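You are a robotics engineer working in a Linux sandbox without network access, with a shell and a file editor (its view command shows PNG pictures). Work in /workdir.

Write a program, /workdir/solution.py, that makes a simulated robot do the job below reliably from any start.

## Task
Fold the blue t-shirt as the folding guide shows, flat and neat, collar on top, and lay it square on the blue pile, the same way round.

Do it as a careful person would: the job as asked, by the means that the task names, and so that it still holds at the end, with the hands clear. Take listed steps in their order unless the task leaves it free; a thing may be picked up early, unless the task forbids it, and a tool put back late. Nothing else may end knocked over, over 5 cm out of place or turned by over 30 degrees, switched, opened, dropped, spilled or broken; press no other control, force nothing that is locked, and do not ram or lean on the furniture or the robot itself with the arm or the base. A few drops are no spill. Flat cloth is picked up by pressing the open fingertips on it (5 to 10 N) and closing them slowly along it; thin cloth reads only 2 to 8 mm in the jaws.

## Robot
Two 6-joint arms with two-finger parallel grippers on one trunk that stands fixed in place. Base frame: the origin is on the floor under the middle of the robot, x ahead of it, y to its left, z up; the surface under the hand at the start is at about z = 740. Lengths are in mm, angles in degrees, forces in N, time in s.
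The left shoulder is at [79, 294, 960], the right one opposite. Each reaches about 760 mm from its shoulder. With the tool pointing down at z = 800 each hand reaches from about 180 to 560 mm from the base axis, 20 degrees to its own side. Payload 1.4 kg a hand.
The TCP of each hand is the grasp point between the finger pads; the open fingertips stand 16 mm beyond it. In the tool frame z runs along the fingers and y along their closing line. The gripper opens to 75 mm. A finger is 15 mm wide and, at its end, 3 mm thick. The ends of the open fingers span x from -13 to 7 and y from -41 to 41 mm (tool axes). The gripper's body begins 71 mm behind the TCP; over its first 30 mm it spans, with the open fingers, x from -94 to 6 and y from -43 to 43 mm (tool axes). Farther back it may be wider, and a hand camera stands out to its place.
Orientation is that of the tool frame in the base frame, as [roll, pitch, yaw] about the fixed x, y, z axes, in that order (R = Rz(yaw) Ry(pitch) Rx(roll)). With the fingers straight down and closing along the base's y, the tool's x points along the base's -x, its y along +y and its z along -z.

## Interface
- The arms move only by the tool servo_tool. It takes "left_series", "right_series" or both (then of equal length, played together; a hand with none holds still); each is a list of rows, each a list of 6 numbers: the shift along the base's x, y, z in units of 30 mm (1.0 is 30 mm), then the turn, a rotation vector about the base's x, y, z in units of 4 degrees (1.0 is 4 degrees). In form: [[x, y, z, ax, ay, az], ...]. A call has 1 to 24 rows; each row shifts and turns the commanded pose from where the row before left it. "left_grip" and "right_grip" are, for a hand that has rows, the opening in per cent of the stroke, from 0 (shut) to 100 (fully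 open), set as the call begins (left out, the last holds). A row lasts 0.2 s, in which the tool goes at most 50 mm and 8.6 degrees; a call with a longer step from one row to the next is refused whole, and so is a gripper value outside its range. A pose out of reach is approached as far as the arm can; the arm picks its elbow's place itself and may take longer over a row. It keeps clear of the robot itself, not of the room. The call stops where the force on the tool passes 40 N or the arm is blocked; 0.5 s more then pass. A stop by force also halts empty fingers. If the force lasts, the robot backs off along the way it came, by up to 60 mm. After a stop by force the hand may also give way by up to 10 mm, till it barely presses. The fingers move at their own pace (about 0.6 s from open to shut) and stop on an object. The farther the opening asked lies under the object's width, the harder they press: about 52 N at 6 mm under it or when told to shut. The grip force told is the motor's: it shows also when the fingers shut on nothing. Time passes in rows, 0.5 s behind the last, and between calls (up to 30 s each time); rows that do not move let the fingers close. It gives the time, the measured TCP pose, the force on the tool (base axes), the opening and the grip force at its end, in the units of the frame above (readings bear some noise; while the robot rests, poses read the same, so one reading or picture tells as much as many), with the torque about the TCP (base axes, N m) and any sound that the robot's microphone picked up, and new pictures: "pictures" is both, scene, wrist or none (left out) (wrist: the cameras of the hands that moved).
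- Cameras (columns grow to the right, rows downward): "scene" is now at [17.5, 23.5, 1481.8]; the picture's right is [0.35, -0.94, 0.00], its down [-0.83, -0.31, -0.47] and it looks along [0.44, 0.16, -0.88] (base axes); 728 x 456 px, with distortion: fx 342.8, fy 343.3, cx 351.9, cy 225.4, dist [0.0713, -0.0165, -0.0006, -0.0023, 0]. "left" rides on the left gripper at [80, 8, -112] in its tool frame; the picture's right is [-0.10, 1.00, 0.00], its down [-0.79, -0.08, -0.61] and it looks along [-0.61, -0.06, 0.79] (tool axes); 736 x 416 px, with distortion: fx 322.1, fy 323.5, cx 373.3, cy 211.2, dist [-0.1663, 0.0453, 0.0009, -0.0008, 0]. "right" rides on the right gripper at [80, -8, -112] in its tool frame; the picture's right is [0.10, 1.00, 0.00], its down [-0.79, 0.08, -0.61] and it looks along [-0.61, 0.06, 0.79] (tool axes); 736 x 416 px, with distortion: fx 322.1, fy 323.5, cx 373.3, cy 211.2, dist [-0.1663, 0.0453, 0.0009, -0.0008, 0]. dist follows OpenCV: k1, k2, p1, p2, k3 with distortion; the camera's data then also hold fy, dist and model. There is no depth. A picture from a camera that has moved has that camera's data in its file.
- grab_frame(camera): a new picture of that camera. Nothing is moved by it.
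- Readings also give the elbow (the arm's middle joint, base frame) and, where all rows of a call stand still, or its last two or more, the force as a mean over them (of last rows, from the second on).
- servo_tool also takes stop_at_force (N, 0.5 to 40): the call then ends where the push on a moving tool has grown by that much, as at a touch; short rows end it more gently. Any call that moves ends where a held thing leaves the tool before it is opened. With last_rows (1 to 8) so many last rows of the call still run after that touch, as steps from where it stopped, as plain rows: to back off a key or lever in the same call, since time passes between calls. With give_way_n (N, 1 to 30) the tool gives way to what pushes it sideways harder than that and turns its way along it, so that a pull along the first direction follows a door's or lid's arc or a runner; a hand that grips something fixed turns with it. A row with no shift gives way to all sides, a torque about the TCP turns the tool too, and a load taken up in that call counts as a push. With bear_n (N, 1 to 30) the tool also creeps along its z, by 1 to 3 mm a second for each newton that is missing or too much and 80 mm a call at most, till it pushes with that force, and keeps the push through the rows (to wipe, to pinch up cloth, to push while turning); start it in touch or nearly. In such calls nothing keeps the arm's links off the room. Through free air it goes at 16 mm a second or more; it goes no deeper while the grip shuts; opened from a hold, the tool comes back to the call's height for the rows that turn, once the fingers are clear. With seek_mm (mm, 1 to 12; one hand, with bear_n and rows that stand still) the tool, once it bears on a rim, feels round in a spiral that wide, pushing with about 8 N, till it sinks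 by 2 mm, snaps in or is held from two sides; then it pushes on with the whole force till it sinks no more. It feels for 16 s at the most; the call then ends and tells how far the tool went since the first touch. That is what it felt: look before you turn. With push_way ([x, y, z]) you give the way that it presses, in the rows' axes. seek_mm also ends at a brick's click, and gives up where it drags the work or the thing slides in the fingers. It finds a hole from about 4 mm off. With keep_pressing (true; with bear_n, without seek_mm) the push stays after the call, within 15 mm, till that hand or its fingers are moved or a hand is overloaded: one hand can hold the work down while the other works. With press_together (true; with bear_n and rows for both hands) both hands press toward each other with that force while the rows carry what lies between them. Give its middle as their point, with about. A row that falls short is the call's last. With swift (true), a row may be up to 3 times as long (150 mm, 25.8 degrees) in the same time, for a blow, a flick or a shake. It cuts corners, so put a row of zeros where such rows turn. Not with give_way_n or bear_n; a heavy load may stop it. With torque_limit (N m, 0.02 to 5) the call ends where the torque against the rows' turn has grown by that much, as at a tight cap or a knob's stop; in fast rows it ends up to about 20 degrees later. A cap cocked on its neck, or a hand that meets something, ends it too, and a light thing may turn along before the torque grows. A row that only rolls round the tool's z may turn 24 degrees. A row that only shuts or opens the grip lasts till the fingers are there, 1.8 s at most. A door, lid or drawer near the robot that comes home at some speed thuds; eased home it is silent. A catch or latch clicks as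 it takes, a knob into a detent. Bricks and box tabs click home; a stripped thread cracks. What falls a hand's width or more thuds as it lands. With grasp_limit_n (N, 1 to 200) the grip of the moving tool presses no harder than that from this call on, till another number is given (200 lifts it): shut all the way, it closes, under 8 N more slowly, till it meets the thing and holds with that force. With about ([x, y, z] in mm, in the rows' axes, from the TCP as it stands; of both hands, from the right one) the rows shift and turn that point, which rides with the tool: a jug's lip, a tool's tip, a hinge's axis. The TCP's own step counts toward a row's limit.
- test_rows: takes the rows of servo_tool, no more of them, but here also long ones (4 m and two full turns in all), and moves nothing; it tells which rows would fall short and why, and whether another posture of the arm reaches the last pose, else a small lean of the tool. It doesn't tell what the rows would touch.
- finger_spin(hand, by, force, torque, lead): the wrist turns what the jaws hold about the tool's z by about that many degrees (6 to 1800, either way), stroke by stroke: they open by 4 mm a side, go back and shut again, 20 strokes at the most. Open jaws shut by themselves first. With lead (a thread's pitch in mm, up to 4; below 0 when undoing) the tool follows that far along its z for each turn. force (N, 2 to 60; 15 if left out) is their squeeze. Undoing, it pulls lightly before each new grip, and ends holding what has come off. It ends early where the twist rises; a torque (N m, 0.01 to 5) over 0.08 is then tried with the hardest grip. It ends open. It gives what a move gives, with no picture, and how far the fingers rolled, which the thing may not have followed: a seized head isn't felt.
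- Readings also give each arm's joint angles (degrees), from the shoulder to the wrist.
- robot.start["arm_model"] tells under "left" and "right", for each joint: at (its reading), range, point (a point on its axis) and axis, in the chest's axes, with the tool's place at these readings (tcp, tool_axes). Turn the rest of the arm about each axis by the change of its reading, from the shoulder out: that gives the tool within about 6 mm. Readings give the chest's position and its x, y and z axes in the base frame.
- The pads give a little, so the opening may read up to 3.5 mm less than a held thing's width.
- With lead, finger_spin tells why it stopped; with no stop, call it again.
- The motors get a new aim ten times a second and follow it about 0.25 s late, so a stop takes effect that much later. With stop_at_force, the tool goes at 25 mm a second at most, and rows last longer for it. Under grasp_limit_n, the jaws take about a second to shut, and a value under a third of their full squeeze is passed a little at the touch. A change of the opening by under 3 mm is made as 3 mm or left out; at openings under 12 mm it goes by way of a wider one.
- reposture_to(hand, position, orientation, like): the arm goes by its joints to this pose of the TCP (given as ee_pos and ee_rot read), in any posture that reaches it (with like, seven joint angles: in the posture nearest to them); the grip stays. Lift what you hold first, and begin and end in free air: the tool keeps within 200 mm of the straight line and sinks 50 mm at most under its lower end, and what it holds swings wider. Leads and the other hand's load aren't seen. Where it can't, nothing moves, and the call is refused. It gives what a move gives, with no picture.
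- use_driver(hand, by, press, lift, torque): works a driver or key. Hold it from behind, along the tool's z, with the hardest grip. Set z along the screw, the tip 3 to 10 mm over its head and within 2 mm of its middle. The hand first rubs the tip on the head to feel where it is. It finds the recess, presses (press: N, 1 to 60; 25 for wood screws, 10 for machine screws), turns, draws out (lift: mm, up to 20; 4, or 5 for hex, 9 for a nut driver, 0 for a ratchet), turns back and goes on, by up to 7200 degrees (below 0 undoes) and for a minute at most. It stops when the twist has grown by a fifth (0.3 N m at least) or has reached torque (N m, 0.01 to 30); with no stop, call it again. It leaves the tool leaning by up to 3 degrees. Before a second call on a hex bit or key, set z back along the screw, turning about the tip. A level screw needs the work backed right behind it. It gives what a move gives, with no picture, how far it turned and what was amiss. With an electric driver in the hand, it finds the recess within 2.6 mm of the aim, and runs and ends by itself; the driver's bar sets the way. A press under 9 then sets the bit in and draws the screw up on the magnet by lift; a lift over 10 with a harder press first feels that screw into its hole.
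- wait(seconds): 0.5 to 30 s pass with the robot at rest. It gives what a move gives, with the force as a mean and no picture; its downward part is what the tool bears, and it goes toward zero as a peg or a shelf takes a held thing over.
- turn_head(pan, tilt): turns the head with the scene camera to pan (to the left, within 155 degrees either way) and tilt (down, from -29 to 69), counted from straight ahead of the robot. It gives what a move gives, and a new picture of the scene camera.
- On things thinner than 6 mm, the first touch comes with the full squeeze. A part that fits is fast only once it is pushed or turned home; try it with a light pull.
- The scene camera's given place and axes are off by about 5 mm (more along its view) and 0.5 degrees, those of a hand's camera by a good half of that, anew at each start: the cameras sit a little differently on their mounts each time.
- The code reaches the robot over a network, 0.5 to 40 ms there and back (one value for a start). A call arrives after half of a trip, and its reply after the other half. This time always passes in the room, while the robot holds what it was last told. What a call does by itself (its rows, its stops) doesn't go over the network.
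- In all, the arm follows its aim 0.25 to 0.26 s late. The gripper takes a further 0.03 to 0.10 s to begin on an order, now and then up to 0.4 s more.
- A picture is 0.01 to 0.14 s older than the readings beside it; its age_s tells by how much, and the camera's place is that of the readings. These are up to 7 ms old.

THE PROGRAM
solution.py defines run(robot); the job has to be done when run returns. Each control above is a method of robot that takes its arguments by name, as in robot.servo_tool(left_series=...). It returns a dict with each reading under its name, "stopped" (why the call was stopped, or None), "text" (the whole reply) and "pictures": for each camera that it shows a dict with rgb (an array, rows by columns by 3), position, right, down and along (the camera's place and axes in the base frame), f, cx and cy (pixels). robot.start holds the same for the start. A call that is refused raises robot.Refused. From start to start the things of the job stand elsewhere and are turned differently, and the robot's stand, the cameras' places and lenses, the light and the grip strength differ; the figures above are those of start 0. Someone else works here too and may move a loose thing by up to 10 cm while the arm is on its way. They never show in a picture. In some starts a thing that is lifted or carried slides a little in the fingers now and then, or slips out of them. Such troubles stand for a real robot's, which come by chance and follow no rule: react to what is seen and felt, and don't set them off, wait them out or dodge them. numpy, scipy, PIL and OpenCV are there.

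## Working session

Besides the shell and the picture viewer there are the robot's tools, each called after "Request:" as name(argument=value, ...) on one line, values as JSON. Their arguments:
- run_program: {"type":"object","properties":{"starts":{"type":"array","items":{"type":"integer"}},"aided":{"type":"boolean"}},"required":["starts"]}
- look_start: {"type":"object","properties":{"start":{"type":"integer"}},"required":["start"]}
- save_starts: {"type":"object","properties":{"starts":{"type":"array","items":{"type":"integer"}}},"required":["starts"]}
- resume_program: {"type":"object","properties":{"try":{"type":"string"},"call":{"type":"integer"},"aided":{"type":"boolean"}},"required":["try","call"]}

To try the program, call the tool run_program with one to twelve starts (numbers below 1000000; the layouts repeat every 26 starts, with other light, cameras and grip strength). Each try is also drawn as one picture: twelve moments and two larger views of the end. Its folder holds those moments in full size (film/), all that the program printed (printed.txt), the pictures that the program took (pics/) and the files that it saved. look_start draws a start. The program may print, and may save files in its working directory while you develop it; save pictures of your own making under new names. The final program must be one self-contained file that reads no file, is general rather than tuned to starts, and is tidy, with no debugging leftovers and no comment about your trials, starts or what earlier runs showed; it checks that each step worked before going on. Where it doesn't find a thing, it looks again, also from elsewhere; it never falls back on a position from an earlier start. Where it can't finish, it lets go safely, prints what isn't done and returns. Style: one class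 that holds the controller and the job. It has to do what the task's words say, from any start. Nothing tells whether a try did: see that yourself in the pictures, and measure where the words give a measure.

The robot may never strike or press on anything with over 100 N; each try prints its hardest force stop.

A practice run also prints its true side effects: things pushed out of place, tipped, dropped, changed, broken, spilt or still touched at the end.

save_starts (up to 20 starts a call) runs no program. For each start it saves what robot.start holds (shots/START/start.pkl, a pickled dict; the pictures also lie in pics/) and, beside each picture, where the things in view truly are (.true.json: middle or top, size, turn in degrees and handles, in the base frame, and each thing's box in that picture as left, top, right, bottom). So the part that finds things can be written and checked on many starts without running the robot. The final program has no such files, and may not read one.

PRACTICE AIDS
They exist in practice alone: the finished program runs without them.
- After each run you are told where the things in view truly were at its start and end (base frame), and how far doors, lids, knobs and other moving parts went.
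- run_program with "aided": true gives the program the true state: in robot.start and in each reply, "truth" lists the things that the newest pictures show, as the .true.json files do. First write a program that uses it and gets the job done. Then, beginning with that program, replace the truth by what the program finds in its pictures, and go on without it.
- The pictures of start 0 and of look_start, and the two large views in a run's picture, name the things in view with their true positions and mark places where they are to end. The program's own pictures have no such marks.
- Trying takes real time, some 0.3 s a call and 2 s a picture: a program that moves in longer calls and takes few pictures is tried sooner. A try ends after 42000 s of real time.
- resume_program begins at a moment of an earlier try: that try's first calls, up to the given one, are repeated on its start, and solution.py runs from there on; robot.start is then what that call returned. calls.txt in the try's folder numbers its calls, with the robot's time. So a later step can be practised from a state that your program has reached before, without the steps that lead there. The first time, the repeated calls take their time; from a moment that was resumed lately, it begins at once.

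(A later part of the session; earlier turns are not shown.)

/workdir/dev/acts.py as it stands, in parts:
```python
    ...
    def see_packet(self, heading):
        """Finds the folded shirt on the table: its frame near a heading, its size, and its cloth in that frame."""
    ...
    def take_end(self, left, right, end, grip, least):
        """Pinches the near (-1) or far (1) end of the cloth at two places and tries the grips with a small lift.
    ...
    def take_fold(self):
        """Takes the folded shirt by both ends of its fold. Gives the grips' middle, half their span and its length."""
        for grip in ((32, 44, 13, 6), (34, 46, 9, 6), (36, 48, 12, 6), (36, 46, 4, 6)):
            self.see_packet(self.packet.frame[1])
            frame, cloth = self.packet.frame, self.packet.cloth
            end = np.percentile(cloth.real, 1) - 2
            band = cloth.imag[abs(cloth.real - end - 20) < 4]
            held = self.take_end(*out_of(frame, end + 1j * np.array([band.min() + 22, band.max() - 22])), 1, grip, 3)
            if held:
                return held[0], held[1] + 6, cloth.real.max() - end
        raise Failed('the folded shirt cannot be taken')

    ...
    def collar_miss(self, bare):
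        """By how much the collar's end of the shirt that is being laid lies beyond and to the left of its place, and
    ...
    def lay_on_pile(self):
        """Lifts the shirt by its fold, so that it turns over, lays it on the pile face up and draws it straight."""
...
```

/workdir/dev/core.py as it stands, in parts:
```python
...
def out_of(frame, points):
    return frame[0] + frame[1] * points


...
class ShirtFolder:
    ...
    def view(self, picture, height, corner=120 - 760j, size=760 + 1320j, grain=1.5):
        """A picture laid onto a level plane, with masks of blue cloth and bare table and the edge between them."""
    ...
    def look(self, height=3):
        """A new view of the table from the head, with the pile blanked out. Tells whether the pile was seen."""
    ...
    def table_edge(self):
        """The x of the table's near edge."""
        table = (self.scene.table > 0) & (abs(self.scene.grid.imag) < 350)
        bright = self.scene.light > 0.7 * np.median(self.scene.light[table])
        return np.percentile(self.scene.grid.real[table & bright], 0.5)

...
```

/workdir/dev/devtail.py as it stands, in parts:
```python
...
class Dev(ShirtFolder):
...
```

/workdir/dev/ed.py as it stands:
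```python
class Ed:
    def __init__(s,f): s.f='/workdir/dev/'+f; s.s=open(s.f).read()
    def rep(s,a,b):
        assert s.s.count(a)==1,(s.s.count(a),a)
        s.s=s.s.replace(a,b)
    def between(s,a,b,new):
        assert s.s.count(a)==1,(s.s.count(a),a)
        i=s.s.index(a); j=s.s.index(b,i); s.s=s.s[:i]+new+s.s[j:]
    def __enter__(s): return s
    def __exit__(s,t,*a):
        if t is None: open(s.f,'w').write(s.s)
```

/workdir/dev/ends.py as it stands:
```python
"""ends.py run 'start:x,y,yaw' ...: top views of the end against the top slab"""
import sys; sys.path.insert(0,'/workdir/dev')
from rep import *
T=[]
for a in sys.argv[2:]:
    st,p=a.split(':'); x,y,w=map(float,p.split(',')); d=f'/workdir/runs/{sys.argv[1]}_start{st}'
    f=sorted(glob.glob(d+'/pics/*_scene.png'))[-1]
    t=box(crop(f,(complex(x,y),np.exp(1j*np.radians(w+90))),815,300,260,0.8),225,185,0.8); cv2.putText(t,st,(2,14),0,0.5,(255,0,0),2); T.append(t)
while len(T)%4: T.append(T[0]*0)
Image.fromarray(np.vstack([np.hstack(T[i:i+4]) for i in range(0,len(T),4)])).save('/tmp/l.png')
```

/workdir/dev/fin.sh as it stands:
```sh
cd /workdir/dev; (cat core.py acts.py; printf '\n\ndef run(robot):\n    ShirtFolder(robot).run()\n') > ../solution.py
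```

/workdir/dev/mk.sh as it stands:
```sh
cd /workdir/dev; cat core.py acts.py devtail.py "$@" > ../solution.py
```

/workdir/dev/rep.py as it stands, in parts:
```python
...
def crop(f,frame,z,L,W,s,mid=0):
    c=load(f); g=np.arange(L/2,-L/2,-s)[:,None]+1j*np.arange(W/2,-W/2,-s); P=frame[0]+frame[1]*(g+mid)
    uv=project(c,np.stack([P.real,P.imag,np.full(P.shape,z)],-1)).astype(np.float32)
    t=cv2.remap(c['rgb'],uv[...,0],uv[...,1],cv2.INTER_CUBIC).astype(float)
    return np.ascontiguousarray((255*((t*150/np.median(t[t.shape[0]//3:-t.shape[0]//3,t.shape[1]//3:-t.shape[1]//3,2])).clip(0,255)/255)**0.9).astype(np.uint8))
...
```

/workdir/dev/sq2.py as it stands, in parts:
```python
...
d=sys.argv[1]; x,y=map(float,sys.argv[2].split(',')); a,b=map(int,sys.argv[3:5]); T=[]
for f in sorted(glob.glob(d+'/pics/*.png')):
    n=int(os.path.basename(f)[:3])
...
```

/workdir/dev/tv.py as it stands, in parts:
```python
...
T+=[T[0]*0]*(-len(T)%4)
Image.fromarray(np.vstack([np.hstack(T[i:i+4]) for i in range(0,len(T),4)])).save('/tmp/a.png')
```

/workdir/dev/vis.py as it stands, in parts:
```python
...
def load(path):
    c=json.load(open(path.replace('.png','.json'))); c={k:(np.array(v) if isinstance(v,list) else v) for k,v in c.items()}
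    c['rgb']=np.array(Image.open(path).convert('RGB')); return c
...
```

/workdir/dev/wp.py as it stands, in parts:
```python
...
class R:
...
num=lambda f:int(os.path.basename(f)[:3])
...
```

Request:
run_program(starts=[928,934,935,936,937,938,939,940,941,942,943,944])

```text
start 928: the program ran to its end; ended at 217 s after 154 calls; force stops 0; side effects: none; picture: runs/105_start928/film.png
truly, at the start (base frame, mm): blue t-shirt middle [498.0, 87.0, 742.0], its own corners (two of the hem, then the upper outer ends) [[283.0, -102.0, 742.0], [250.0, 230.0, 742.0], [587.0, 349.0, 743.0], [637.0, -153.0, 743.0]], the middle of its top edge [699.0, 107.0, 742.0], 100% lying open; folded blue t-shirt middle [479.0, -363.0, 792.0], turned -88.0 degrees; folded blue t-shirt middle [486.0, -364.0, 771.0], turned -87.0 degrees; folded blue t-shirt middle [491.0, -358.0, 750.0], turned -89.0 degrees
truly, at the end (base frame, mm): blue t-shirt middle [457.0, -344.0, 817.0], its own corners (two of the hem, then the upper outer ends) [[538.0, -312.0, 806.0], [540.0, -395.0, 807.0], [502.0, -285.0, 830.0], [495.0, -400.0, 821.0]], the middle of its top edge [578.0, -342.0, 804.0], 27% lying open; folded blue t-shirt middle [476.0, -348.0, 792.0], turned -90.0 degrees; folded blue t-shirt middle [483.0, -349.0, 771.0], turned -89.0 degrees; folded blue t-shirt middle [490.0, -350.0, 750.0], turned -91.0 degrees

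start 934: the program ran to its end; ended at 265 s after 179 calls; force stops 0; side effects: none; picture: runs/105_start934/film.png
truly, at the start (base frame, mm): blue t-shirt middle [454.0, -22.0, 742.0], its own corners (two of the hem, then the upper outer ends) [[218.0, -183.0, 742.0], [227.0, 150.0, 742.0], [573.0, 227.0, 742.0], [563.0, -277.0, 743.0]], the middle of its top edge [657.0, -27.0, 742.0], 100% lying open; folded blue t-shirt middle [338.0, -425.0, 792.0], turned -98.0 degrees; folded blue t-shirt middle [340.0, -433.0, 771.0], turned -97.0 degrees; folded blue t-shirt middle [346.0, -430.0, 750.0], turned -100.0 degrees
truly, at the end (base frame, mm): blue t-shirt middle [314.0, -405.0, 817.0], its own corners (two of the hem, then the upper outer ends) [[407.0, -395.0, 807.0], [391.0, -456.0, 807.0], [354.0, -381.0, 823.0], [368.0, -452.0, 820.0]], the middle of its top edge [426.0, -442.0, 804.0], 29% lying open; folded blue t-shirt middle [329.0, -410.0, 792.0], turned -106.0 degrees; folded blue t-shirt middle [330.0, -423.0, 771.0], turned -105.0 degrees; folded blue t-shirt middle [335.0, -421.0, 750.0], turned -104.0 degrees

start 935: the program ran to its end; ended at 277 s after 199 calls; force stops 0; side effects: none; picture: runs/105_start935/film.png
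truly, at the start (base frame, mm): blue t-shirt middle [440.0, 33.0, 742.0], its own corners (two of the hem, then the upper outer ends) [[222.0, -151.0, 742.0], [196.0, 181.0, 742.0], [535.0, 294.0, 743.0], [574.0, -210.0, 743.0]], the middle of its top edge [642.0, 49.0, 742.0], 100% lying open; folded blue t-shirt middle [317.0, -274.0, 792.0], turned -85.0 degrees; folded blue t-shirt middle [324.0, -278.0, 771.0], turned -84.0 degrees; folded blue t-shirt middle [328.0, -273.0, 750.0], turned -87.0 degrees
truly, at the end (base frame, mm): blue t-shirt middle [315.0, -274.0, 815.0], its own corners (two of the hem, then the upper outer ends) [[392.0, -196.0, 807.0], [387.0, -312.0, 807.0], [335.0, -228.0, 814.0], [376.0, -321.0, 817.0]], the middle of its top edge [441.0, -253.0, 804.0], 29% lying open; folded blue t-shirt middle [327.0, -266.0, 792.0], turned -81.0 degrees; folded blue t-shirt middle [334.0, -266.0, 771.0], turned -80.0 degrees; folded blue t-shirt middle [339.0, -267.0, 750.0], turned -81.0 degrees

start 936: the program ran to its end; ended at 228 s after 170 calls; force stops 0; side effects: none; picture: runs/105_start936/film.png
truly, at the start (base frame, mm): blue t-shirt middle [562.0, 113.0, 742.0], its own corners (two of the hem, then the upper outer ends) [[316.0, -32.0, 742.0], [347.0, 300.0, 742.0], [700.0, 354.0, 743.0], [653.0, -149.0, 743.0]], the middle of its top edge [764.0, 95.0, 742.0], 100% lying open; folded blue t-shirt middle [414.0, -334.0, 792.0], turned -110.0 degrees; folded blue t-shirt middle [413.0, -345.0, 771.0], turned -109.0 degrees; folded blue t-shirt middle [420.0, -339.0, 750.0], turned -112.0 degrees
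truly, at the end (base frame, mm): blue t-shirt middle [406.0, -334.0, 816.0], its own corners (two of the hem, then the upper outer ends) [[516.0, -302.0, 807.0], [464.0, -404.0, 813.0], [465.0, -323.0, 823.0], [413.0, -391.0, 821.0]], the middle of its top edge [524.0, -360.0, 804.0], 30% lying open; folded blue t-shirt middle [418.0, -334.0, 792.0], turned -112.0 degrees; folded blue t-shirt middle [418.0, -343.0, 771.0], turned -111.0 degrees; folded blue t-shirt middle [425.0, -341.0, 750.0], turned -111.0 degrees

start 937: the program ran to its end; ended at 225 s after 164 calls; force stops 0; side effects: none; picture: runs/105_start937/film.png
truly, at the start (base frame, mm): blue t-shirt middle [520.0, 118.0, 742.0], its own corners (two of the hem, then the upper outer ends) [[339.0, -103.0, 742.0], [253.0, 218.0, 742.0], [565.0, 391.0, 743.0], [696.0, -96.0, 743.0]], the middle of its top edge [715.0, 170.0, 742.0], 100% lying open; folded blue t-shirt middle [438.0, -241.0, 792.0], turned -85.0 degrees; folded blue t-shirt middle [444.0, -244.0, 771.0], turned -84.0 degrees; folded blue t-shirt middle [450.0, -240.0, 750.0], turned -87.0 degrees
truly, at the end (base frame, mm): blue t-shirt middle [427.0, -246.0, 814.0], its own corners (two of the hem, then the upper outer ends) [[515.0, -191.0, 808.0], [528.0, -260.0, 808.0], [448.0, -205.0, 822.0], [436.0, -261.0, 808.0]], the middle of its top edge [543.0, -252.0, 804.0], 30% lying open

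start 938: the program ran to its end; ended at 223 s after 163 calls; force stops 0; side effects: none; picture: runs/105_start938/film.png
truly, at the start (base frame, mm): blue t-shirt middle [412.0, -55.0, 742.0], its own corners (two of the hem, then the upper outer ends) [[192.0, -237.0, 742.0], [169.0, 95.0, 742.0], [509.0, 204.0, 743.0], [543.0, -299.0, 743.0]], the middle of its top edge [614.0, -42.0, 742.0], 100% lying open; folded blue t-shirt middle [481.0, -470.0, 792.0], turned -91.0 degrees; folded blue t-shirt middle [484.0, -478.0, 771.0], turned -90.0 degrees
truly, at the end (base frame, mm): blue t-shirt middle [464.0, -468.0, 815.0], its own corners (two of the hem, then the upper outer ends) [[543.0, -421.0, 807.0], [566.0, -527.0, 808.0], [498.0, -437.0, 827.0], [502.0, -513.0, 813.0]], the middle of its top edge [583.0, -457.0, 804.0], 30% lying open; folded blue t-shirt middle [479.0, -470.0, 792.0], turned -87.0 degrees; folded blue t-shirt middle [486.0, -473.0, 771.0], turned -86.0 degrees; folded blue t-shirt middle [492.0, -475.0, 750.0], turned -88.0 degrees

start 939: the program ran to its end; ended at 215 s after 148 calls; force stops 0; side effects: none; picture: runs/105_start939/film.png
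truly, at the start (base frame, mm): blue t-shirt middle [442.0, 167.0, 742.0], its own corners (two of the hem, then the upper outer ends) [[234.0, -28.0, 742.0], [191.0, 302.0, 742.0], [523.0, 432.0, 743.0], [589.0, -68.0, 743.0]], the middle of its top edge [643.0, 194.0, 742.0], 100% lying open; folded blue t-shirt middle [318.0, -203.0, 792.0], turned -85.0 degrees; folded blue t-shirt middle [324.0, -205.0, 771.0], turned -84.0 degrees; folded blue t-shirt middle [329.0, -201.0, 750.0], turned -86.0 degrees
truly, at the end (base frame, mm): blue t-shirt middle [295.0, -200.0, 815.0], its own corners (two of the hem, then the upper outer ends) [[369.0, -157.0, 807.0], [373.0, -243.0, 807.0], [343.0, -139.0, 823.0], [344.0, -254.0, 822.0]], the middle of its top edge [419.0, -185.0, 804.0], 28% lying open; folded blue t-shirt middle [317.0, -203.0, 792.0], turned -85.0 degrees; folded blue t-shirt middle [324.0, -205.0, 771.0], turned -84.0 degrees

start 940: the program ran to its end; ended at 273 s after 196 calls; force stops 0; side effects: none; picture: runs/105_start940/film.png
truly, at the start (base frame, mm): blue t-shirt middle [510.0, 69.0, 742.0], its own corners (two of the hem, then the upper outer ends) [[289.0, -112.0, 742.0], [268.0, 220.0, 742.0], [608.0, 328.0, 743.0], [639.0, -176.0, 743.0]], the middle of its top edge [712.0, 81.0, 742.0], 100% lying open; folded blue t-shirt middle [449.0, -331.0, 792.0], turned -65.0 degrees; folded blue t-shirt middle [455.0, -340.0, 771.0], turned -64.0 degrees; folded blue t-shirt middle [458.0, -331.0, 750.0], turned -67.0 degrees
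truly, at the end (base frame, mm): blue t-shirt middle [308.0, 111.0, 752.0], its own corners (two of the hem, then the upper outer ends) [[217.0, 148.0, 733.0], [205.0, 121.0, 730.0], [295.0, 135.0, 752.0], [286.0, 35.0, 768.0]], the middle of its top edge [215.0, 159.0, 724.0], 24% lying open; folded blue t-shirt middle [459.0, -324.0, 792.0], turned -64.0 degrees; folded blue t-shirt middle [464.0, -332.0, 771.0], turned -63.0 degrees
The job is not finished: the folded shirt cannot be taken

start 941: the program ran to its end; ended at 239 s after 183 calls; force stops 0; side effects: none; picture: runs/105_start941/film.png
truly, at the start (base frame, mm): blue t-shirt middle [442.0, -58.0, 742.0], its own corners (two of the hem, then the upper outer ends) [[219.0, -236.0, 742.0], [202.0, 96.0, 742.0], [543.0, 199.0, 743.0], [567.0, -301.0, 756.0]], the middle of its top edge [644.0, -48.0, 742.0], 100% lying open; folded blue t-shirt middle [490.0, -410.0, 792.0], turned -68.0 degrees; folded blue t-shirt middle [496.0, -417.0, 771.0], turned -67.0 degrees; folded blue t-shirt middle [499.0, -407.0, 750.0], turned -70.0 degrees
truly, at the end (base frame, mm): blue t-shirt middle [466.0, -422.0, 815.0], its own corners (two of the hem, then the upper outer ends) [[524.0, -353.0, 807.0], [548.0, -429.0, 808.0], [488.0, -384.0, 817.0], [525.0, -455.0, 822.0]], the middle of its top edge [587.0, -385.0, 804.0], 31% lying open; folded blue t-shirt middle [484.0, -418.0, 792.0], turned -73.0 degrees; folded blue t-shirt middle [493.0, -413.0, 771.0], turned -73.0 degrees; folded blue t-shirt middle [497.0, -410.0, 750.0], turned -73.0 degrees

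start 942: the program ran to its end; ended at 244 s after 172 calls; force stops 0; side effects: none; picture: runs/105_start942/film.png
truly, at the start (base frame, mm): blue t-shirt middle [492.0, -24.0, 742.0], its own corners (two of the hem, then the upper outer ends) [[278.0, -213.0, 742.0], [245.0, 119.0, 742.0], [582.0, 238.0, 743.0], [631.0, -264.0, 743.0]], the middle of its top edge [694.0, -4.0, 742.0], 100% lying open; folded blue t-shirt middle [490.0, -494.0, 792.0], turned -93.0 degrees; folded blue t-shirt middle [493.0, -503.0, 771.0], turned -92.0 degrees; folded blue t-shirt middle [499.0, -499.0, 750.0], turned -94.0 degrees
truly, at the end (base frame, mm): blue t-shirt middle [454.0, -495.0, 816.0], its own corners (two of the hem, then the upper outer ends) [[546.0, -467.0, 806.0], [515.0, -526.0, 807.0], [503.0, -455.0, 827.0], [494.0, -556.0, 823.0]], the middle of its top edge [577.0, -509.0, 804.0], 28% lying open; folded blue t-shirt middle [473.0, -500.0, 792.0], turned -97.0 degrees; folded blue t-shirt middle [476.0, -512.0, 771.0], turned -96.0 degrees; folded blue t-shirt middle [479.0, -510.0, 750.0], turned -95.0 degrees

start 943: the program ran to its end; ended at 236 s after 168 calls; force stops 0; side effects: none; picture: runs/105_start943/film.png
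truly, at the start (base frame, mm): blue t-shirt middle [429.0, 80.0, 742.0], its own corners (two of the hem, then the upper outer ends) [[204.0, -97.0, 742.0], [190.0, 236.0, 742.0], [532.0, 337.0, 743.0], [554.0, -167.0, 743.0]], the middle of its top edge [631.0, 89.0, 742.0], 100% lying open; folded blue t-shirt middle [377.0, -356.0, 792.0], turned -104.0 degrees; folded blue t-shirt middle [378.0, -366.0, 771.0], turned -103.0 degrees; folded blue t-shirt middle [384.0, -359.0, 750.0], turned -105.0 degrees
truly, at the end (base frame, mm): blue t-shirt middle [358.0, -338.0, 816.0], its own corners (two of the hem, then the upper outer ends) [[467.0, -320.0, 805.0], [351.0, -428.0, 813.0], [412.0, -324.0, 829.0], [422.0, -396.0, 804.0]], the middle of its top edge [471.0, -394.0, 804.0], 30% lying open; folded blue t-shirt middle [377.0, -350.0, 792.0], turned -108.0 degrees; folded blue t-shirt middle [377.0, -355.0, 771.0], turned -107.0 degrees; folded blue t-shirt middle [381.0, -354.0, 750.0], turned -108.0 degrees

start 944: the program ran to its end; ended at 258 s after 179 calls; force stops 0; side effects: none; picture: runs/105_start944/film.png
truly, at the start (base frame, mm): blue t-shirt middle [425.0, 12.0, 742.0], its own corners (two of the hem, then the upper outer ends) [[172.0, -121.0, 742.0], [219.0, 209.0, 742.0], [573.0, 245.0, 743.0], [503.0, -254.0, 743.0]], the middle of its top edge [625.0, -17.0, 742.0], 100% lying open; folded blue t-shirt middle [400.0, -483.0, 792.0], turned -119.0 degrees; folded blue t-shirt middle [398.0, -487.0, 771.0], turned -118.0 degrees; folded blue t-shirt middle [405.0, -483.0, 750.0], turned -120.0 degrees
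truly, at the end (base frame, mm): blue t-shirt middle [380.0, -461.0, 817.0], its own corners (two of the hem, then the upper outer ends) [[490.0, -460.0, 807.0], [417.0, -547.0, 806.0], [447.0, -465.0, 816.0], [376.0, -533.0, 820.0]], the middle of its top edge [476.0, -534.0, 804.0], 29% lying open; folded blue t-shirt middle [393.0, -475.0, 792.0], turned -125.0 degrees; folded blue t-shirt middle [392.0, -477.0, 771.0], turned -124.0 degrees; folded blue t-shirt middle [397.0, -478.0, 750.0], turned -123.0 degrees
```

```bash
cd /workdir/dev; python3 ends.py 105 928:476,-348,-90 934:329,-410,-106 935:327,-266,-81 936:418,-334,-112 937:438,-241,-85 938:479,-470,-87 939:317,-203,-85 940:459,-324,-64 941:484,-418,-73 942:473,-500,-97 943:377,-350,-108 944:393,-475,-125; ls ../runs/105_start940/pics | grep png | tr '\n' ' '
```

```text
000_left.png 000_right.png 000_scene.png 002_scene.png 003_scene.png 004_left.png 021_scene.png 022_left.png 039_scene.png 047_scene.png 048_right.png 065_scene.png 066_right.png 078_scene.png 086_scene.png 087_left.png 087_right.png 106_scene.png 108_scene.png 115_scene.png 130_scene.png 147_scene.png 148_scene.png 149_left.png 149_right.png 169_scene.png 170_left.png 170_right.png 183_scene.png 184_left.png 184_right.png 197_scene.png 198_left.png 198_right.png 224_scene.png 
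```

View /tmp/l.png

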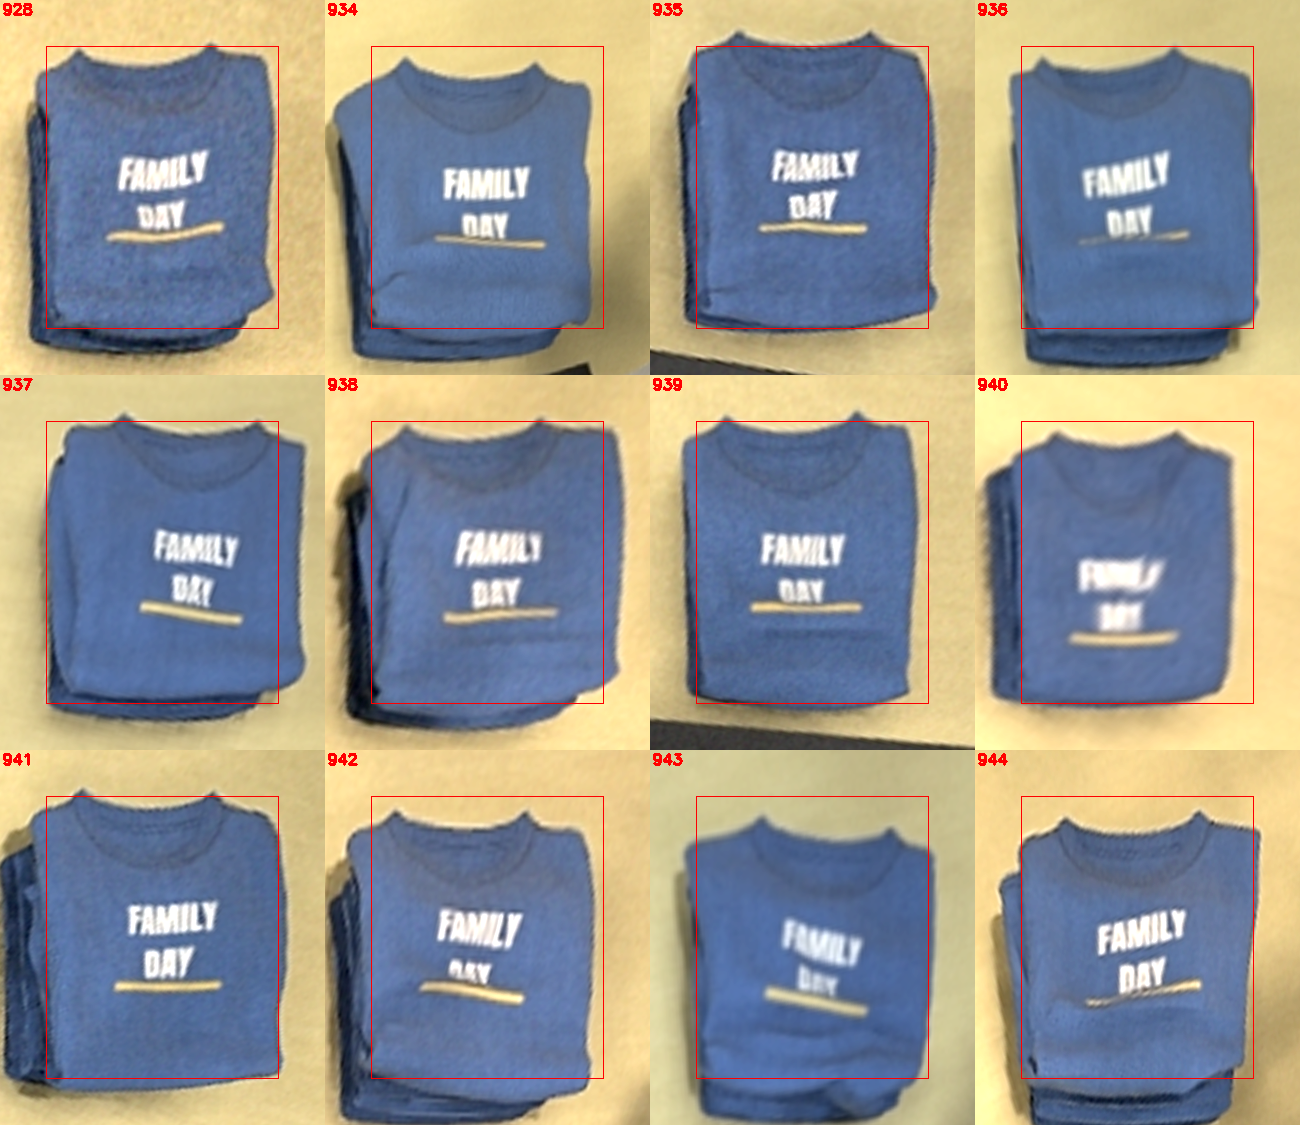

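View /workdir/runs/105_start940/film.png

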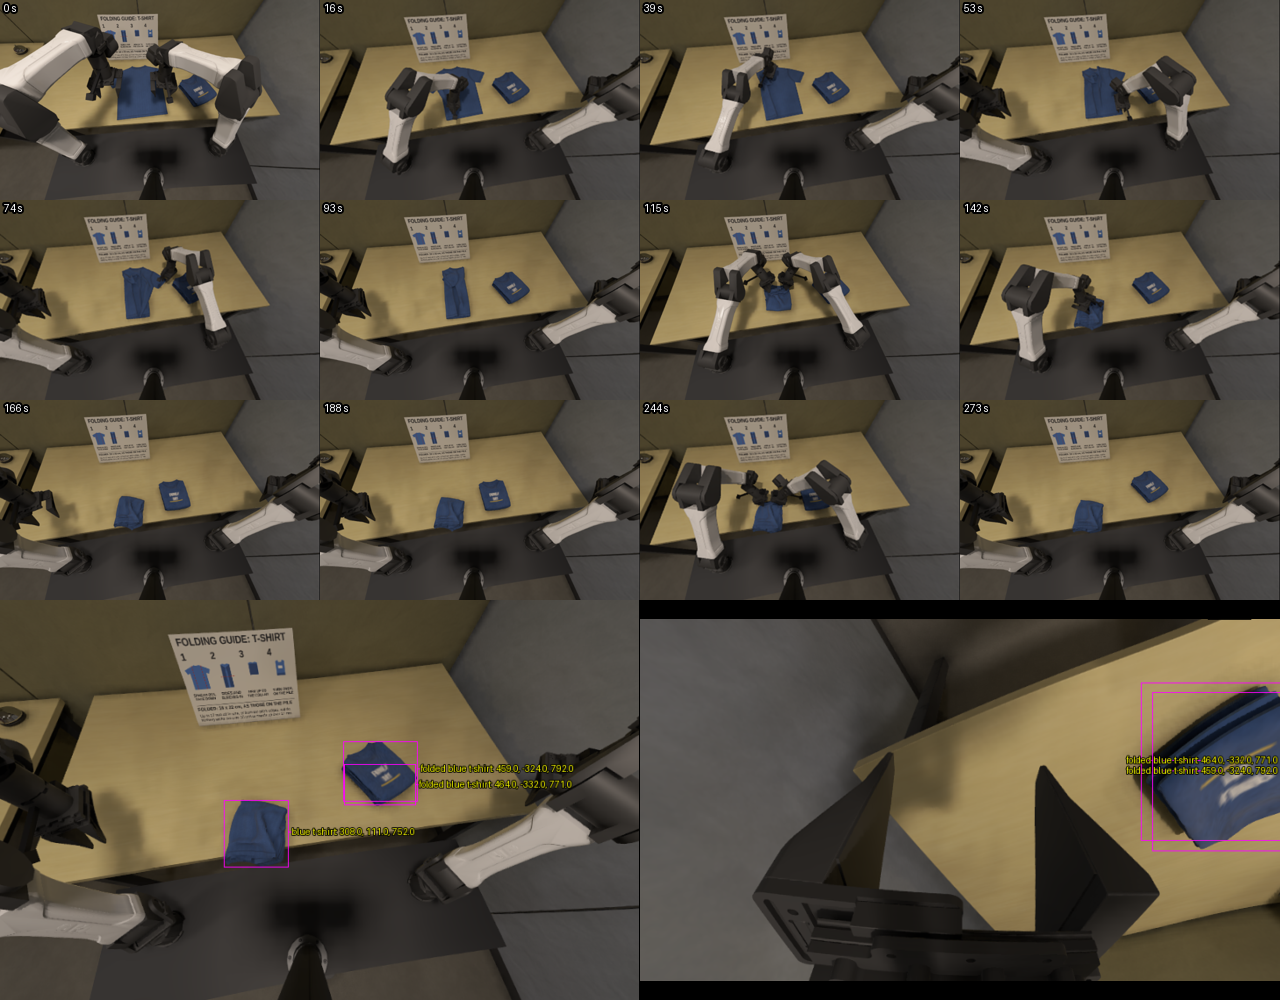

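```bash
cd /workdir/dev; cat > sq3.py <<'EOF'
"""sq3.py dir x,y first last: top views of the scene pictures in a range, then the wrist pictures"""
import sys; from rep import *
d=sys.argv[1]; x,y=map(float,sys.argv[2].split(',')); a,b=map(int,sys.argv[3:5]); T=[]; W=[]
for f in sorted(glob.glob(d+'/pics/*.png')):
    n=int(os.path.basename(f)[:3])
    if a<=n<=b:
        if 'scene' in f: t=crop(f,(complex(x,y),1),748,450,390,1.2); T.append(t)
        else: t=np.array(Image.open(f).convert('RGB').rotate(180).resize((552,312))); t=np.ascontiguousarray((255*(t/255*1.2)**0.75).clip(0,255).astype(np.uint8)); W.append(t)
        cv2.putText(t,os.path.basename(f)[:5],(2,14),0,0.5,(255,0,0),2)
while len(T)%4: T.append(T[0]*0)
Image.fromarray(np.vstack([np.hstack(T[i:i+4]) for i in range(0,len(T),4)])).save('/tmp/l.png')
if W:
    while len(W)%2: W.append(W[0]*0)
    Image.fromarray(np.vstack([np.hstack(W[i:i+2]) for i in range(0,len(W),2)])).save('/tmp/a.png')
EOF
python3 sq3.py ../runs/105_start940 380,100 107 199; sed -n 84,175p ../runs/105_start940/calls.txt | awk '{printf "%s:%s%s ", $1,$2,($4=="servo_tool"?"":"G")}'; head -c 600 ../runs/105_start940/calls.txt
```

```text
84:105.1 85:105.8 86:106.5 87:108.1 88:109.1 89:111.0 90:111.0G 91:114.8 92:114.8G 93:117.0 94:119.4 95:120.3 96:121.0 97:125.8 98:125.8G 99:130.8 100:131.5 101:132.2 102:133.0 103:133.7 104:134.4 105:135.1 106:135.8 107:136.5 108:141.8 109:142.7 110:145.9 111:145.9G 112:148.3 113:150.0 114:150.7 115:151.5 116:154.4 117:155.1 118:155.8 119:156.5 120:157.2 121:157.9 122:158.7 123:161.4 124:163.1 125:165.6 126:165.6G 127:165.7G 128:170.4 129:171.1 130:171.9 131:172.7 132:173.4 133:174.1 134:174.8 135:175.5 136:176.2 137:176.9 138:177.7 139:178.8 140:179.5 141:180.2 142:181.7 143:182.6 144:183.8 145:188.3 146:188.3G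 147:192.9 148:193.6 149:194.3 150:195.1 151:195.8 152:196.5 153:197.2 154:197.9 155:199.4 156:200.4 157:201.5 158:206.0 159:206.0G 160:210.7 161:211.4 162:212.1 163:212.8 164:213.6 165:214.3 166:215.0 167:215.7 168:217.3 169:222.8 170:224.0 171:228.6 172:228.6G 173:233.2 174:234.0 175:234.7 1 4.0 s servo_tool
2 5.0 s turn_head
3 5.0 s grab_frame
4 7.8 s servo_tool
5 8.5 s servo_tool
6 9.2 s servo_tool
7 10.0 s servo_tool
8 10.7 s servo_tool
9 11.4 s servo_tool
10 12.1 s servo_tool
11 13.4 s servo_tool
12 15.9 s servo_tool
13 16.9 s servo_tool
14 17.6 s servo_tool
15 18.3 s servo_tool
16 19.4 s servo_tool
17 22.7 s servo_tool
18 22.7 s grab_frame
19 25.4 s servo_tool
20 26.3 s servo_tool
21 27.0 s servo_tool
22 27.8 s servo_tool
23 28.5 s servo_tool
24 29.2 s servo_tool
25 29.9 s servo_tool
26 31.0 s servo_tool
27 31.7 s servo_tool
28 32.4 s servo_tool
29 33.1 s servo_tool
30 34.1
```

View /tmp/l.png

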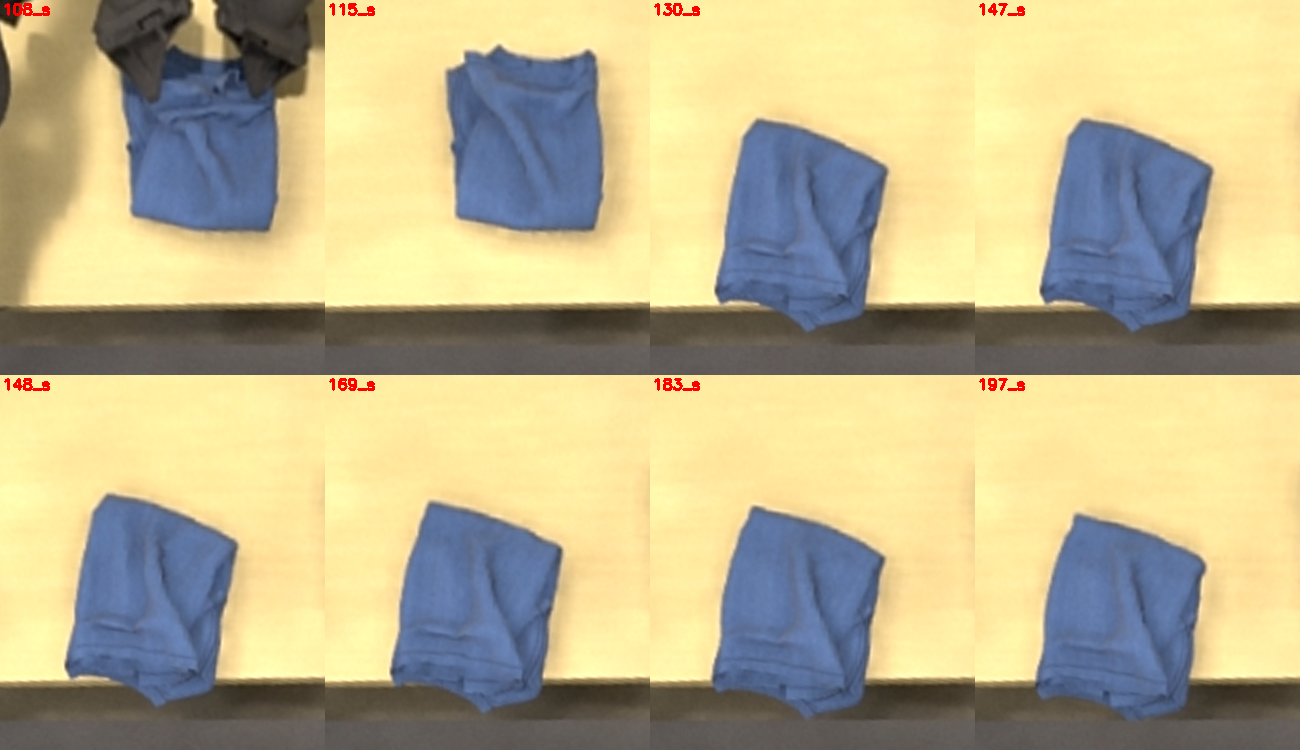

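View /tmp/a.png

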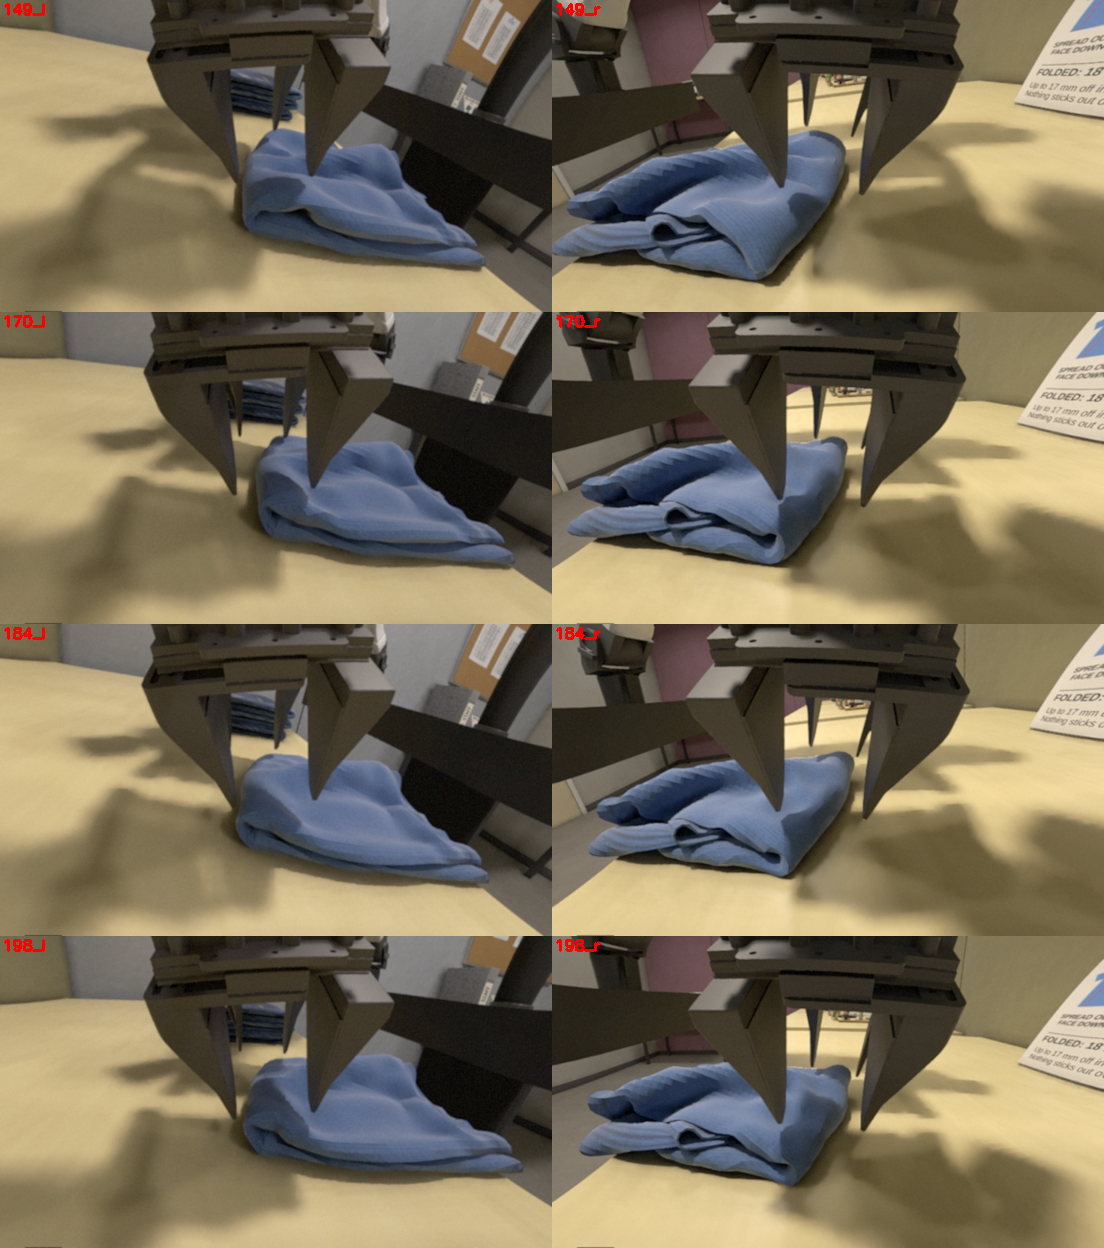

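```bash
cd /workdir/dev; cat > fs.py <<'EOF'
"""fs.py dirs: the fold's slant, the grips' miss of the edge, and the first laying"""
import sys,glob,os,pickle; sys.path.insert(0,'/workdir/dev')
from wp import S,R,num,load,np
def one(d):
    r=R(); f=S.ShirtFolder(r); o=[]
    Ls=set(map(num,glob.glob(d+'/pics/*_left.png'))); Rs=set(map(num,glob.glob(d+'/pics/*_right.png')))
    F=sorted(glob.glob(d+'/pics/*_scene.png')); both=sorted(Ls&Rs)[1:]; last=None
    for n in both:
        r.pic=load([p for p in F if num(p)<n][-1]); f.see_packet(-1)
        if f.packet.size.real>300: continue
        c=f.packet.cloth; end=np.percentile(c.real,1)-2; band=c.imag[abs(c.real-end-20)<4]; g=band.min()+22,band.max()-22
        e=lambda y:c.real[abs(c.imag-y)<4].min()
        ys=np.arange(-60,61,10); sl=np.degrees(np.arctan(np.polyfit(ys,[e(y) for y in ys],1)[0]))
        o.append('[sl %3d miss %2d %2d span %3d]'%(sl,e(g[0])-end,e(g[1])-end,g[1]-g[0])); last=n
    if last is None: return d[-12:]
    t='%d,%d %4d edge %d '%(f.packet.frame[0].real,f.packet.frame[0].imag,np.angle(-f.packet.frame[1],deg=True),f.table_edge())
    bare=f.view(f.scene.picture,65).edge; r.pic=load([p for p in F if num(p)>last][0])
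    return d[-3:]+' %2d '%(int(d[-3:])%26)+t+' '.join(o)+' first %d,%d,%d'%f.collar_miss(bare)
if __name__=='__main__':
    from multiprocessing import Pool
    print('\n'.join(Pool(2).map(one,sys.argv[1:])))
EOF
python3 fs.py ../runs/105_* ../runs/101_* ../runs/100_* ../runs/083_*
```

```text
928 18 317,118   -4 edge 199 [sl   2 miss -1  6 span 129] first 9,0,3
934 24 333,120   -8 edge 189 [sl   2 miss  0  9 span 131] first 7,12,1
935 25 323,107   -9 edge 201 [sl  -1 miss  4  0 span 140] first 5,-13,-7
936  0 332,124  -20 edge 247 [sl   1 miss  0  1 span 134] first 6,-7,-9
937  1 322,109   -3 edge 240 [sl   0 miss  0  0 span 142] first 7,-12,-5
938  2 317,112  -17 edge 192 [sl   3 miss -2  6 span 140] first 7,-12,0
939  3 334,131  -12 edge 201 [sl  -1 miss  2 -1 span 128] first 9,11,5
940  4 312,120   -7 edge 246 [sl  10 miss -4 14 span 118] [sl  10 miss -6 14 span 116] [sl  10 miss -6 13 span 110] [sl  10 miss -6 14 span 114] first 0,-44,7
941  5 332,131  -16 edge 198 [sl   1 miss  0  2 span 138] first 4,-11,-3
942  6 334,128  -12 edge 207 [sl  -3 miss  2 -2 span 139] first 9,14,7
943  7 333,126  -11 edge 187 [sl   0 miss  2 -1 span 129] first 4,4,1
944  8 318,122   -3 edge 184 [sl   1 miss -1  8 span 134] [sl   0 miss  2  7 span 124] first 8,10,7
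922 12 348,117  -17 edge 198 [sl  -3 miss  4 -3 span 141] first 4,9,3
923 13 322,122   -4 edge 195 [sl   4 miss -2  8 span 138] first 10,-10,-4
924 14 318,98   -2 edge 195 [sl   0 miss  0  1 span 133] first 6,-7,-1
925 15 332,132  -13 edge 186 [sl   1 miss -1  6 span 147] first 8,5,1
926 16 330,124   -6 edge 193 [sl   1 miss -1  1 span 106] first 9,5,1
927 17 322,125   -5 edge 189 [sl   0 miss  2  2 span 132] first 2,12,-3
101_start928
929 19 321,122   -6 edge 201 [sl   1 miss  0  4 span 135] first 7,-11,-2
930 20 328,107   -3 edge 196 [sl   0 miss  1  5 span 135] first 6,-2,-1
931 21 313,110   -5 edge 190 [sl   0 miss  0  3 span 137] first 8,13,3
932 22 335,135  -15 edge 205 [sl   0 miss  0  2 span 136] first 8,0,7
933 23 315,114   -5 edge 181 [sl   0 miss  1  1 span 138] first 2,3,4
758  4 330,128  -10 edge 247 [sl  -3 miss  2 -2 span 128] first 15,-22,-8
780  0 333,127   -5 edge 249 [sl   0 miss  1 -1 span 131] first 6,-4,-2
862  4 336,129  -20 edge 250 [sl   1 miss  0  2 span 127] first 14,-11,-8
884  0 330,131  -20 edge 246 [sl   0 miss  0  0 span 136] first 4,-8,-4
898 14 335,129  -15 edge 192 [sl   1 miss  0  4 span 134] first 9,11,6
900 16 330,137  -18 edge 189 [sl   0 miss  0  0 span 130] first 0,9,12
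903 19 324,125   -6 edge 196 [sl   0 miss  0  0 span 128] first 7,-17,2
906 22 332,128   -7 edge 205 [sl  -3 miss  2  0 span 135] first 8,0,3
914  4 328,129  -16 edge 246 [sl   0 miss  0  0 span 125] first 16,-12,-13
918  8 342,120  -13 edge 187 [sl   0 miss -2  1 span 128] first 8,-6,-2
919  9 326,127   -4 edge 192 [sl  -3 miss  8  0 span 127] first 7,8,0
920 10 324,120   -4 edge 184 [sl  -1 miss  1  2 span 132] first 6,3,3
910  0 340,137  -14 edge 249 [sl   2 miss  0  6 span 143] first 2,-1,-2
911  1 335,139  -20 edge 226 [sl   0 miss  2  2 span 142] first 3,-8,-1
912  2 326,129   -4 edge 184 [sl  -3 miss  5 -1 span 136] first 11,1,-3
913  3 315,113    0 edge 198 [sl   0 miss  3  0 span 133] first 9,-4,-2
914  4 328,132  -10 edge 246 [sl  -7 miss  8 -4 span 131] first 13,-1,-14
915  5 327,124  -20 edge 189 [sl   0 miss  0  1 span 138] first 12,-10,0
916  6 329,128   -2 edge 208 [sl   1 miss  1  4 span 137] first 6,5,4
917  7 313,109    0 edge 193 [sl  -2 miss  4 -1 span 139] first 10,-11,-3
918  8 327,127   -4 edge 187 [sl   1 miss -1  6 span 141] first 3,-6,-3
919  9 325,128   -4 edge 192 [sl  -2 miss  4  0 span 134] first 8,8,5
920 10 328,131   -9 edge 184 [sl  -1 miss  2 -2 span 140] first 5,-5,-7
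921 11 313,112    5 edge 201 [sl  -1 miss  5  1 span 137] first 9,9,10
```

```bash
cd /workdir/dev; cat > p8.py <<'EOF'
def run(robot):
    b=Dev(robot); b.look(); b.see_packet(-1)
    try: b.lay_on_pile()
    except Failed as e: print(e)
EOF
sh mk.sh p8.py
```

```text
(no output)
```

Request:
resume_program(try="105_start940", call=126, aided=true)

```text
start 940: the program ran to its end; ended at 237 s after 56 calls; force stops 0; side effects: family pile was pushed out of place; picture: runs/106_start940/film.png
truly, at the start (base frame, mm): blue t-shirt middle [510.0, 69.0, 742.0], its own corners (two of the hem, then the upper outer ends) [[289.0, -112.0, 742.0], [268.0, 220.0, 742.0], [608.0, 328.0, 743.0], [639.0, -176.0, 743.0]], the middle of its top edge [712.0, 81.0, 742.0], 100% lying open; folded blue t-shirt middle [449.0, -331.0, 792.0], turned -65.0 degrees; folded blue t-shirt middle [455.0, -340.0, 771.0], turned -64.0 degrees; folded blue t-shirt middle [458.0, -331.0, 750.0], turned -67.0 degrees
truly, at the end (base frame, mm): blue t-shirt middle [387.0, -202.0, 817.0], its own corners (two of the hem, then the upper outer ends) [[486.0, -153.0, 807.0], [478.0, -254.0, 807.0], [422.0, -174.0, 823.0], [407.0, -279.0, 817.0]], the middle of its top edge [496.0, -172.0, 804.0], 26% lying open
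```

```bash
cd /workdir/dev; sh fin.sh; grep -E "locate|pinch.press|pinch.stay|take_end|MISS" ../runs/106_start940/log.txt | cut -c1-170; python3 score.py ../runs/106_*
```

```text
locate left (-7-23j) 0.94 offset [0. 0. 0.]
locate right (-5-9j) 0.98 offset [0. 0. 0.]
locate left (2+4j) 0.98 offset [ -7.  -23.    3.4]
locate right (-3-7j) 0.99 offset [-5.  -9.  -0.2]
16 pinch.press l t 180.8 [432.1 166.8 754.7] off [ 1.2 -6.   0.3] F [2.0, -0.1, 9.9] cop -14 w 6.1  
16 pinch.press r t 180.8 [416.5  45.2 758.9] off [5.3 6.3 9.8] F [3.2, -0.6, 10.0] cop 1 w 2.7  
locate left (-11+5j) 0.97 offset [ -5.  -19.    2.8]
locate right (-1-4j) 0.99 offset [ -8.  -16.   -0.7]
locate left (-0+3j) 0.98 offset [-16.  -14.    5.3]
locate right (-0-0j) 0.99 offset [ -9.  -20.   -0.9]
29 pinch.press l t 198.5 [415.3 151.5 756.3] off [ 0.2 -4.3  2.5] F [-0.2, 0.6, 12.5] cop -7 w 8.0  
29 pinch.press r t 198.5 [404.3  32.7 758.6] off [5.1 5.2 1.4] F [1.9, -1.0, 11.6] cop 6 w 2.3  
locate left (4-4j) 0.95 offset [-16.  -11.    5.3]
locate right (-0+1j) 0.99 offset [ -9.  -20.   -0.9]
locate left (-0-2j) 0.95 offset [-12.  -15.    4.4]
locate right (-0-1j) 0.99 offset [ -9.  -19.   -0.1]
42 pinch.press l t 216.5 [405.1 167.9 756.8] off [ 0.8 -4.4  1.1] F [5.3, 0.9, 9.5] cop -21 w 7.6  
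42 pinch.press r t 216.5 [402.3  38.2 758.8] off [2.2 4.6 1. ] F [3.4, -1.0, 8.7] cop 17 w 4.9  
43 take_end l t 217.4 [399.6 171.6 784.9] off [-1.8 -1.1 -2.9] F [2.7, -0.7, -0.8] cop - w 7.2  
43 take_end r t 217.4 [386.9  34.8 784.7] off [-5.6  1.8 -3.2] F [1.8, 1.7, -0.5] cop - w 4.6  
pile 401,-196 6deg MISS [ 6. -4.  3.]
pile 401,-196 6deg MISS [ 3. -5.  2.]
pile 401,-196 6deg MISS [-3. -5.  1.]
pile 401,-196 6deg MISS [-2. -5.  1.]
106_start940 56 unseen
```

```bash
cd /workdir/dev; cat > /tmp/e.py <<'EOF'
from ed import Ed
with Ed('acts.py') as e:
    e.rep("""            band = cloth.imag[abs(cloth.real - end - 20) < 4]
            held = self.take_end(*out_of(frame, end + 1j * np.array([band.min() + 22, band.max() - 22])), 1, grip, 3)
""", """            band = cloth.imag[cloth.real < end + 28]
            places = [complex(max(end, cloth.real[abs(cloth.imag - aside) < 4].min(initial=0) - 3), aside)
                      for aside in (band.min() + 23, band.max() - 23)]      # the fold may lie aslant
            held = self.take_end(*out_of(frame, np.array(places)), 1, grip, 3)
""")
EOF
PYTHONPATH=. python3 /tmp/e.py; awk 'length>120' core.py acts.py
sed -e 's/band=c.imag\[abs(c.real-end-20)<4\]; g=band.min()+22,band.max()-22/band=c.imag[c.real<end+28]; g=band.min()+23,band.max()-23/' fs.py > fs2.py; python3 fs2.py ../runs/105_* | cut -c1-70; sh mk.sh p8.py
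```

```text
928 18 317,118   -4 edge 199 [sl   2 miss -1  7 span 130] first 9,0,3
934 24 333,120   -8 edge 189 [sl   2 miss  0  8 span 130] first 7,12,1
935 25 323,107   -9 edge 201 [sl  -1 miss  4  0 span 139] first 5,-13,
936  0 332,124  -20 edge 247 [sl   1 miss  0  1 span 133] first 6,-7,-
937  1 322,109   -3 edge 240 [sl   0 miss  0  0 span 141] first 7,-12,
938  2 317,112  -17 edge 192 [sl   3 miss -2  6 span 139] first 7,-12,
939  3 334,131  -12 edge 201 [sl  -1 miss  2 -1 span 127] first 9,11,5
940  4 312,120   -7 edge 246 [sl  10 miss -4 16 span 126] [sl  10 miss
941  5 332,131  -16 edge 198 [sl   1 miss  0  1 span 136] first 4,-11,
942  6 334,128  -12 edge 207 [sl  -3 miss  2 -2 span 138] first 9,14,7
943  7 333,126  -11 edge 187 [sl   0 miss  2 -1 span 128] first 4,4,1
944  8 318,122   -3 edge 184 [sl   1 miss -1  8 span 134] [sl   0 miss
```

Request:
resume_program(try="105_start940", call=126, aided=true)

```text
start 940: the program ran to its end; ended at 202 s after 34 calls; force stops 0; side effects: family pile was pushed out of place; picture: runs/107_start940/film.png
truly, at the start (base frame, mm): blue t-shirt middle [510.0, 69.0, 742.0], its own corners (two of the hem, then the upper outer ends) [[289.0, -112.0, 742.0], [268.0, 220.0, 742.0], [608.0, 328.0, 743.0], [639.0, -176.0, 743.0]], the middle of its top edge [712.0, 81.0, 742.0], 100% lying open; folded blue t-shirt middle [449.0, -331.0, 792.0], turned -65.0 degrees; folded blue t-shirt middle [455.0, -340.0, 771.0], turned -64.0 degrees; folded blue t-shirt middle [458.0, -331.0, 750.0], turned -67.0 degrees
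truly, at the end (base frame, mm): blue t-shirt middle [390.0, -215.0, 817.0], its own corners (two of the hem, then the upper outer ends) [[485.0, -160.0, 807.0], [489.0, -258.0, 807.0], [424.0, -189.0, 813.0], [417.0, -287.0, 813.0]], the middle of its top edge [501.0, -188.0, 804.0], 26% lying open
```

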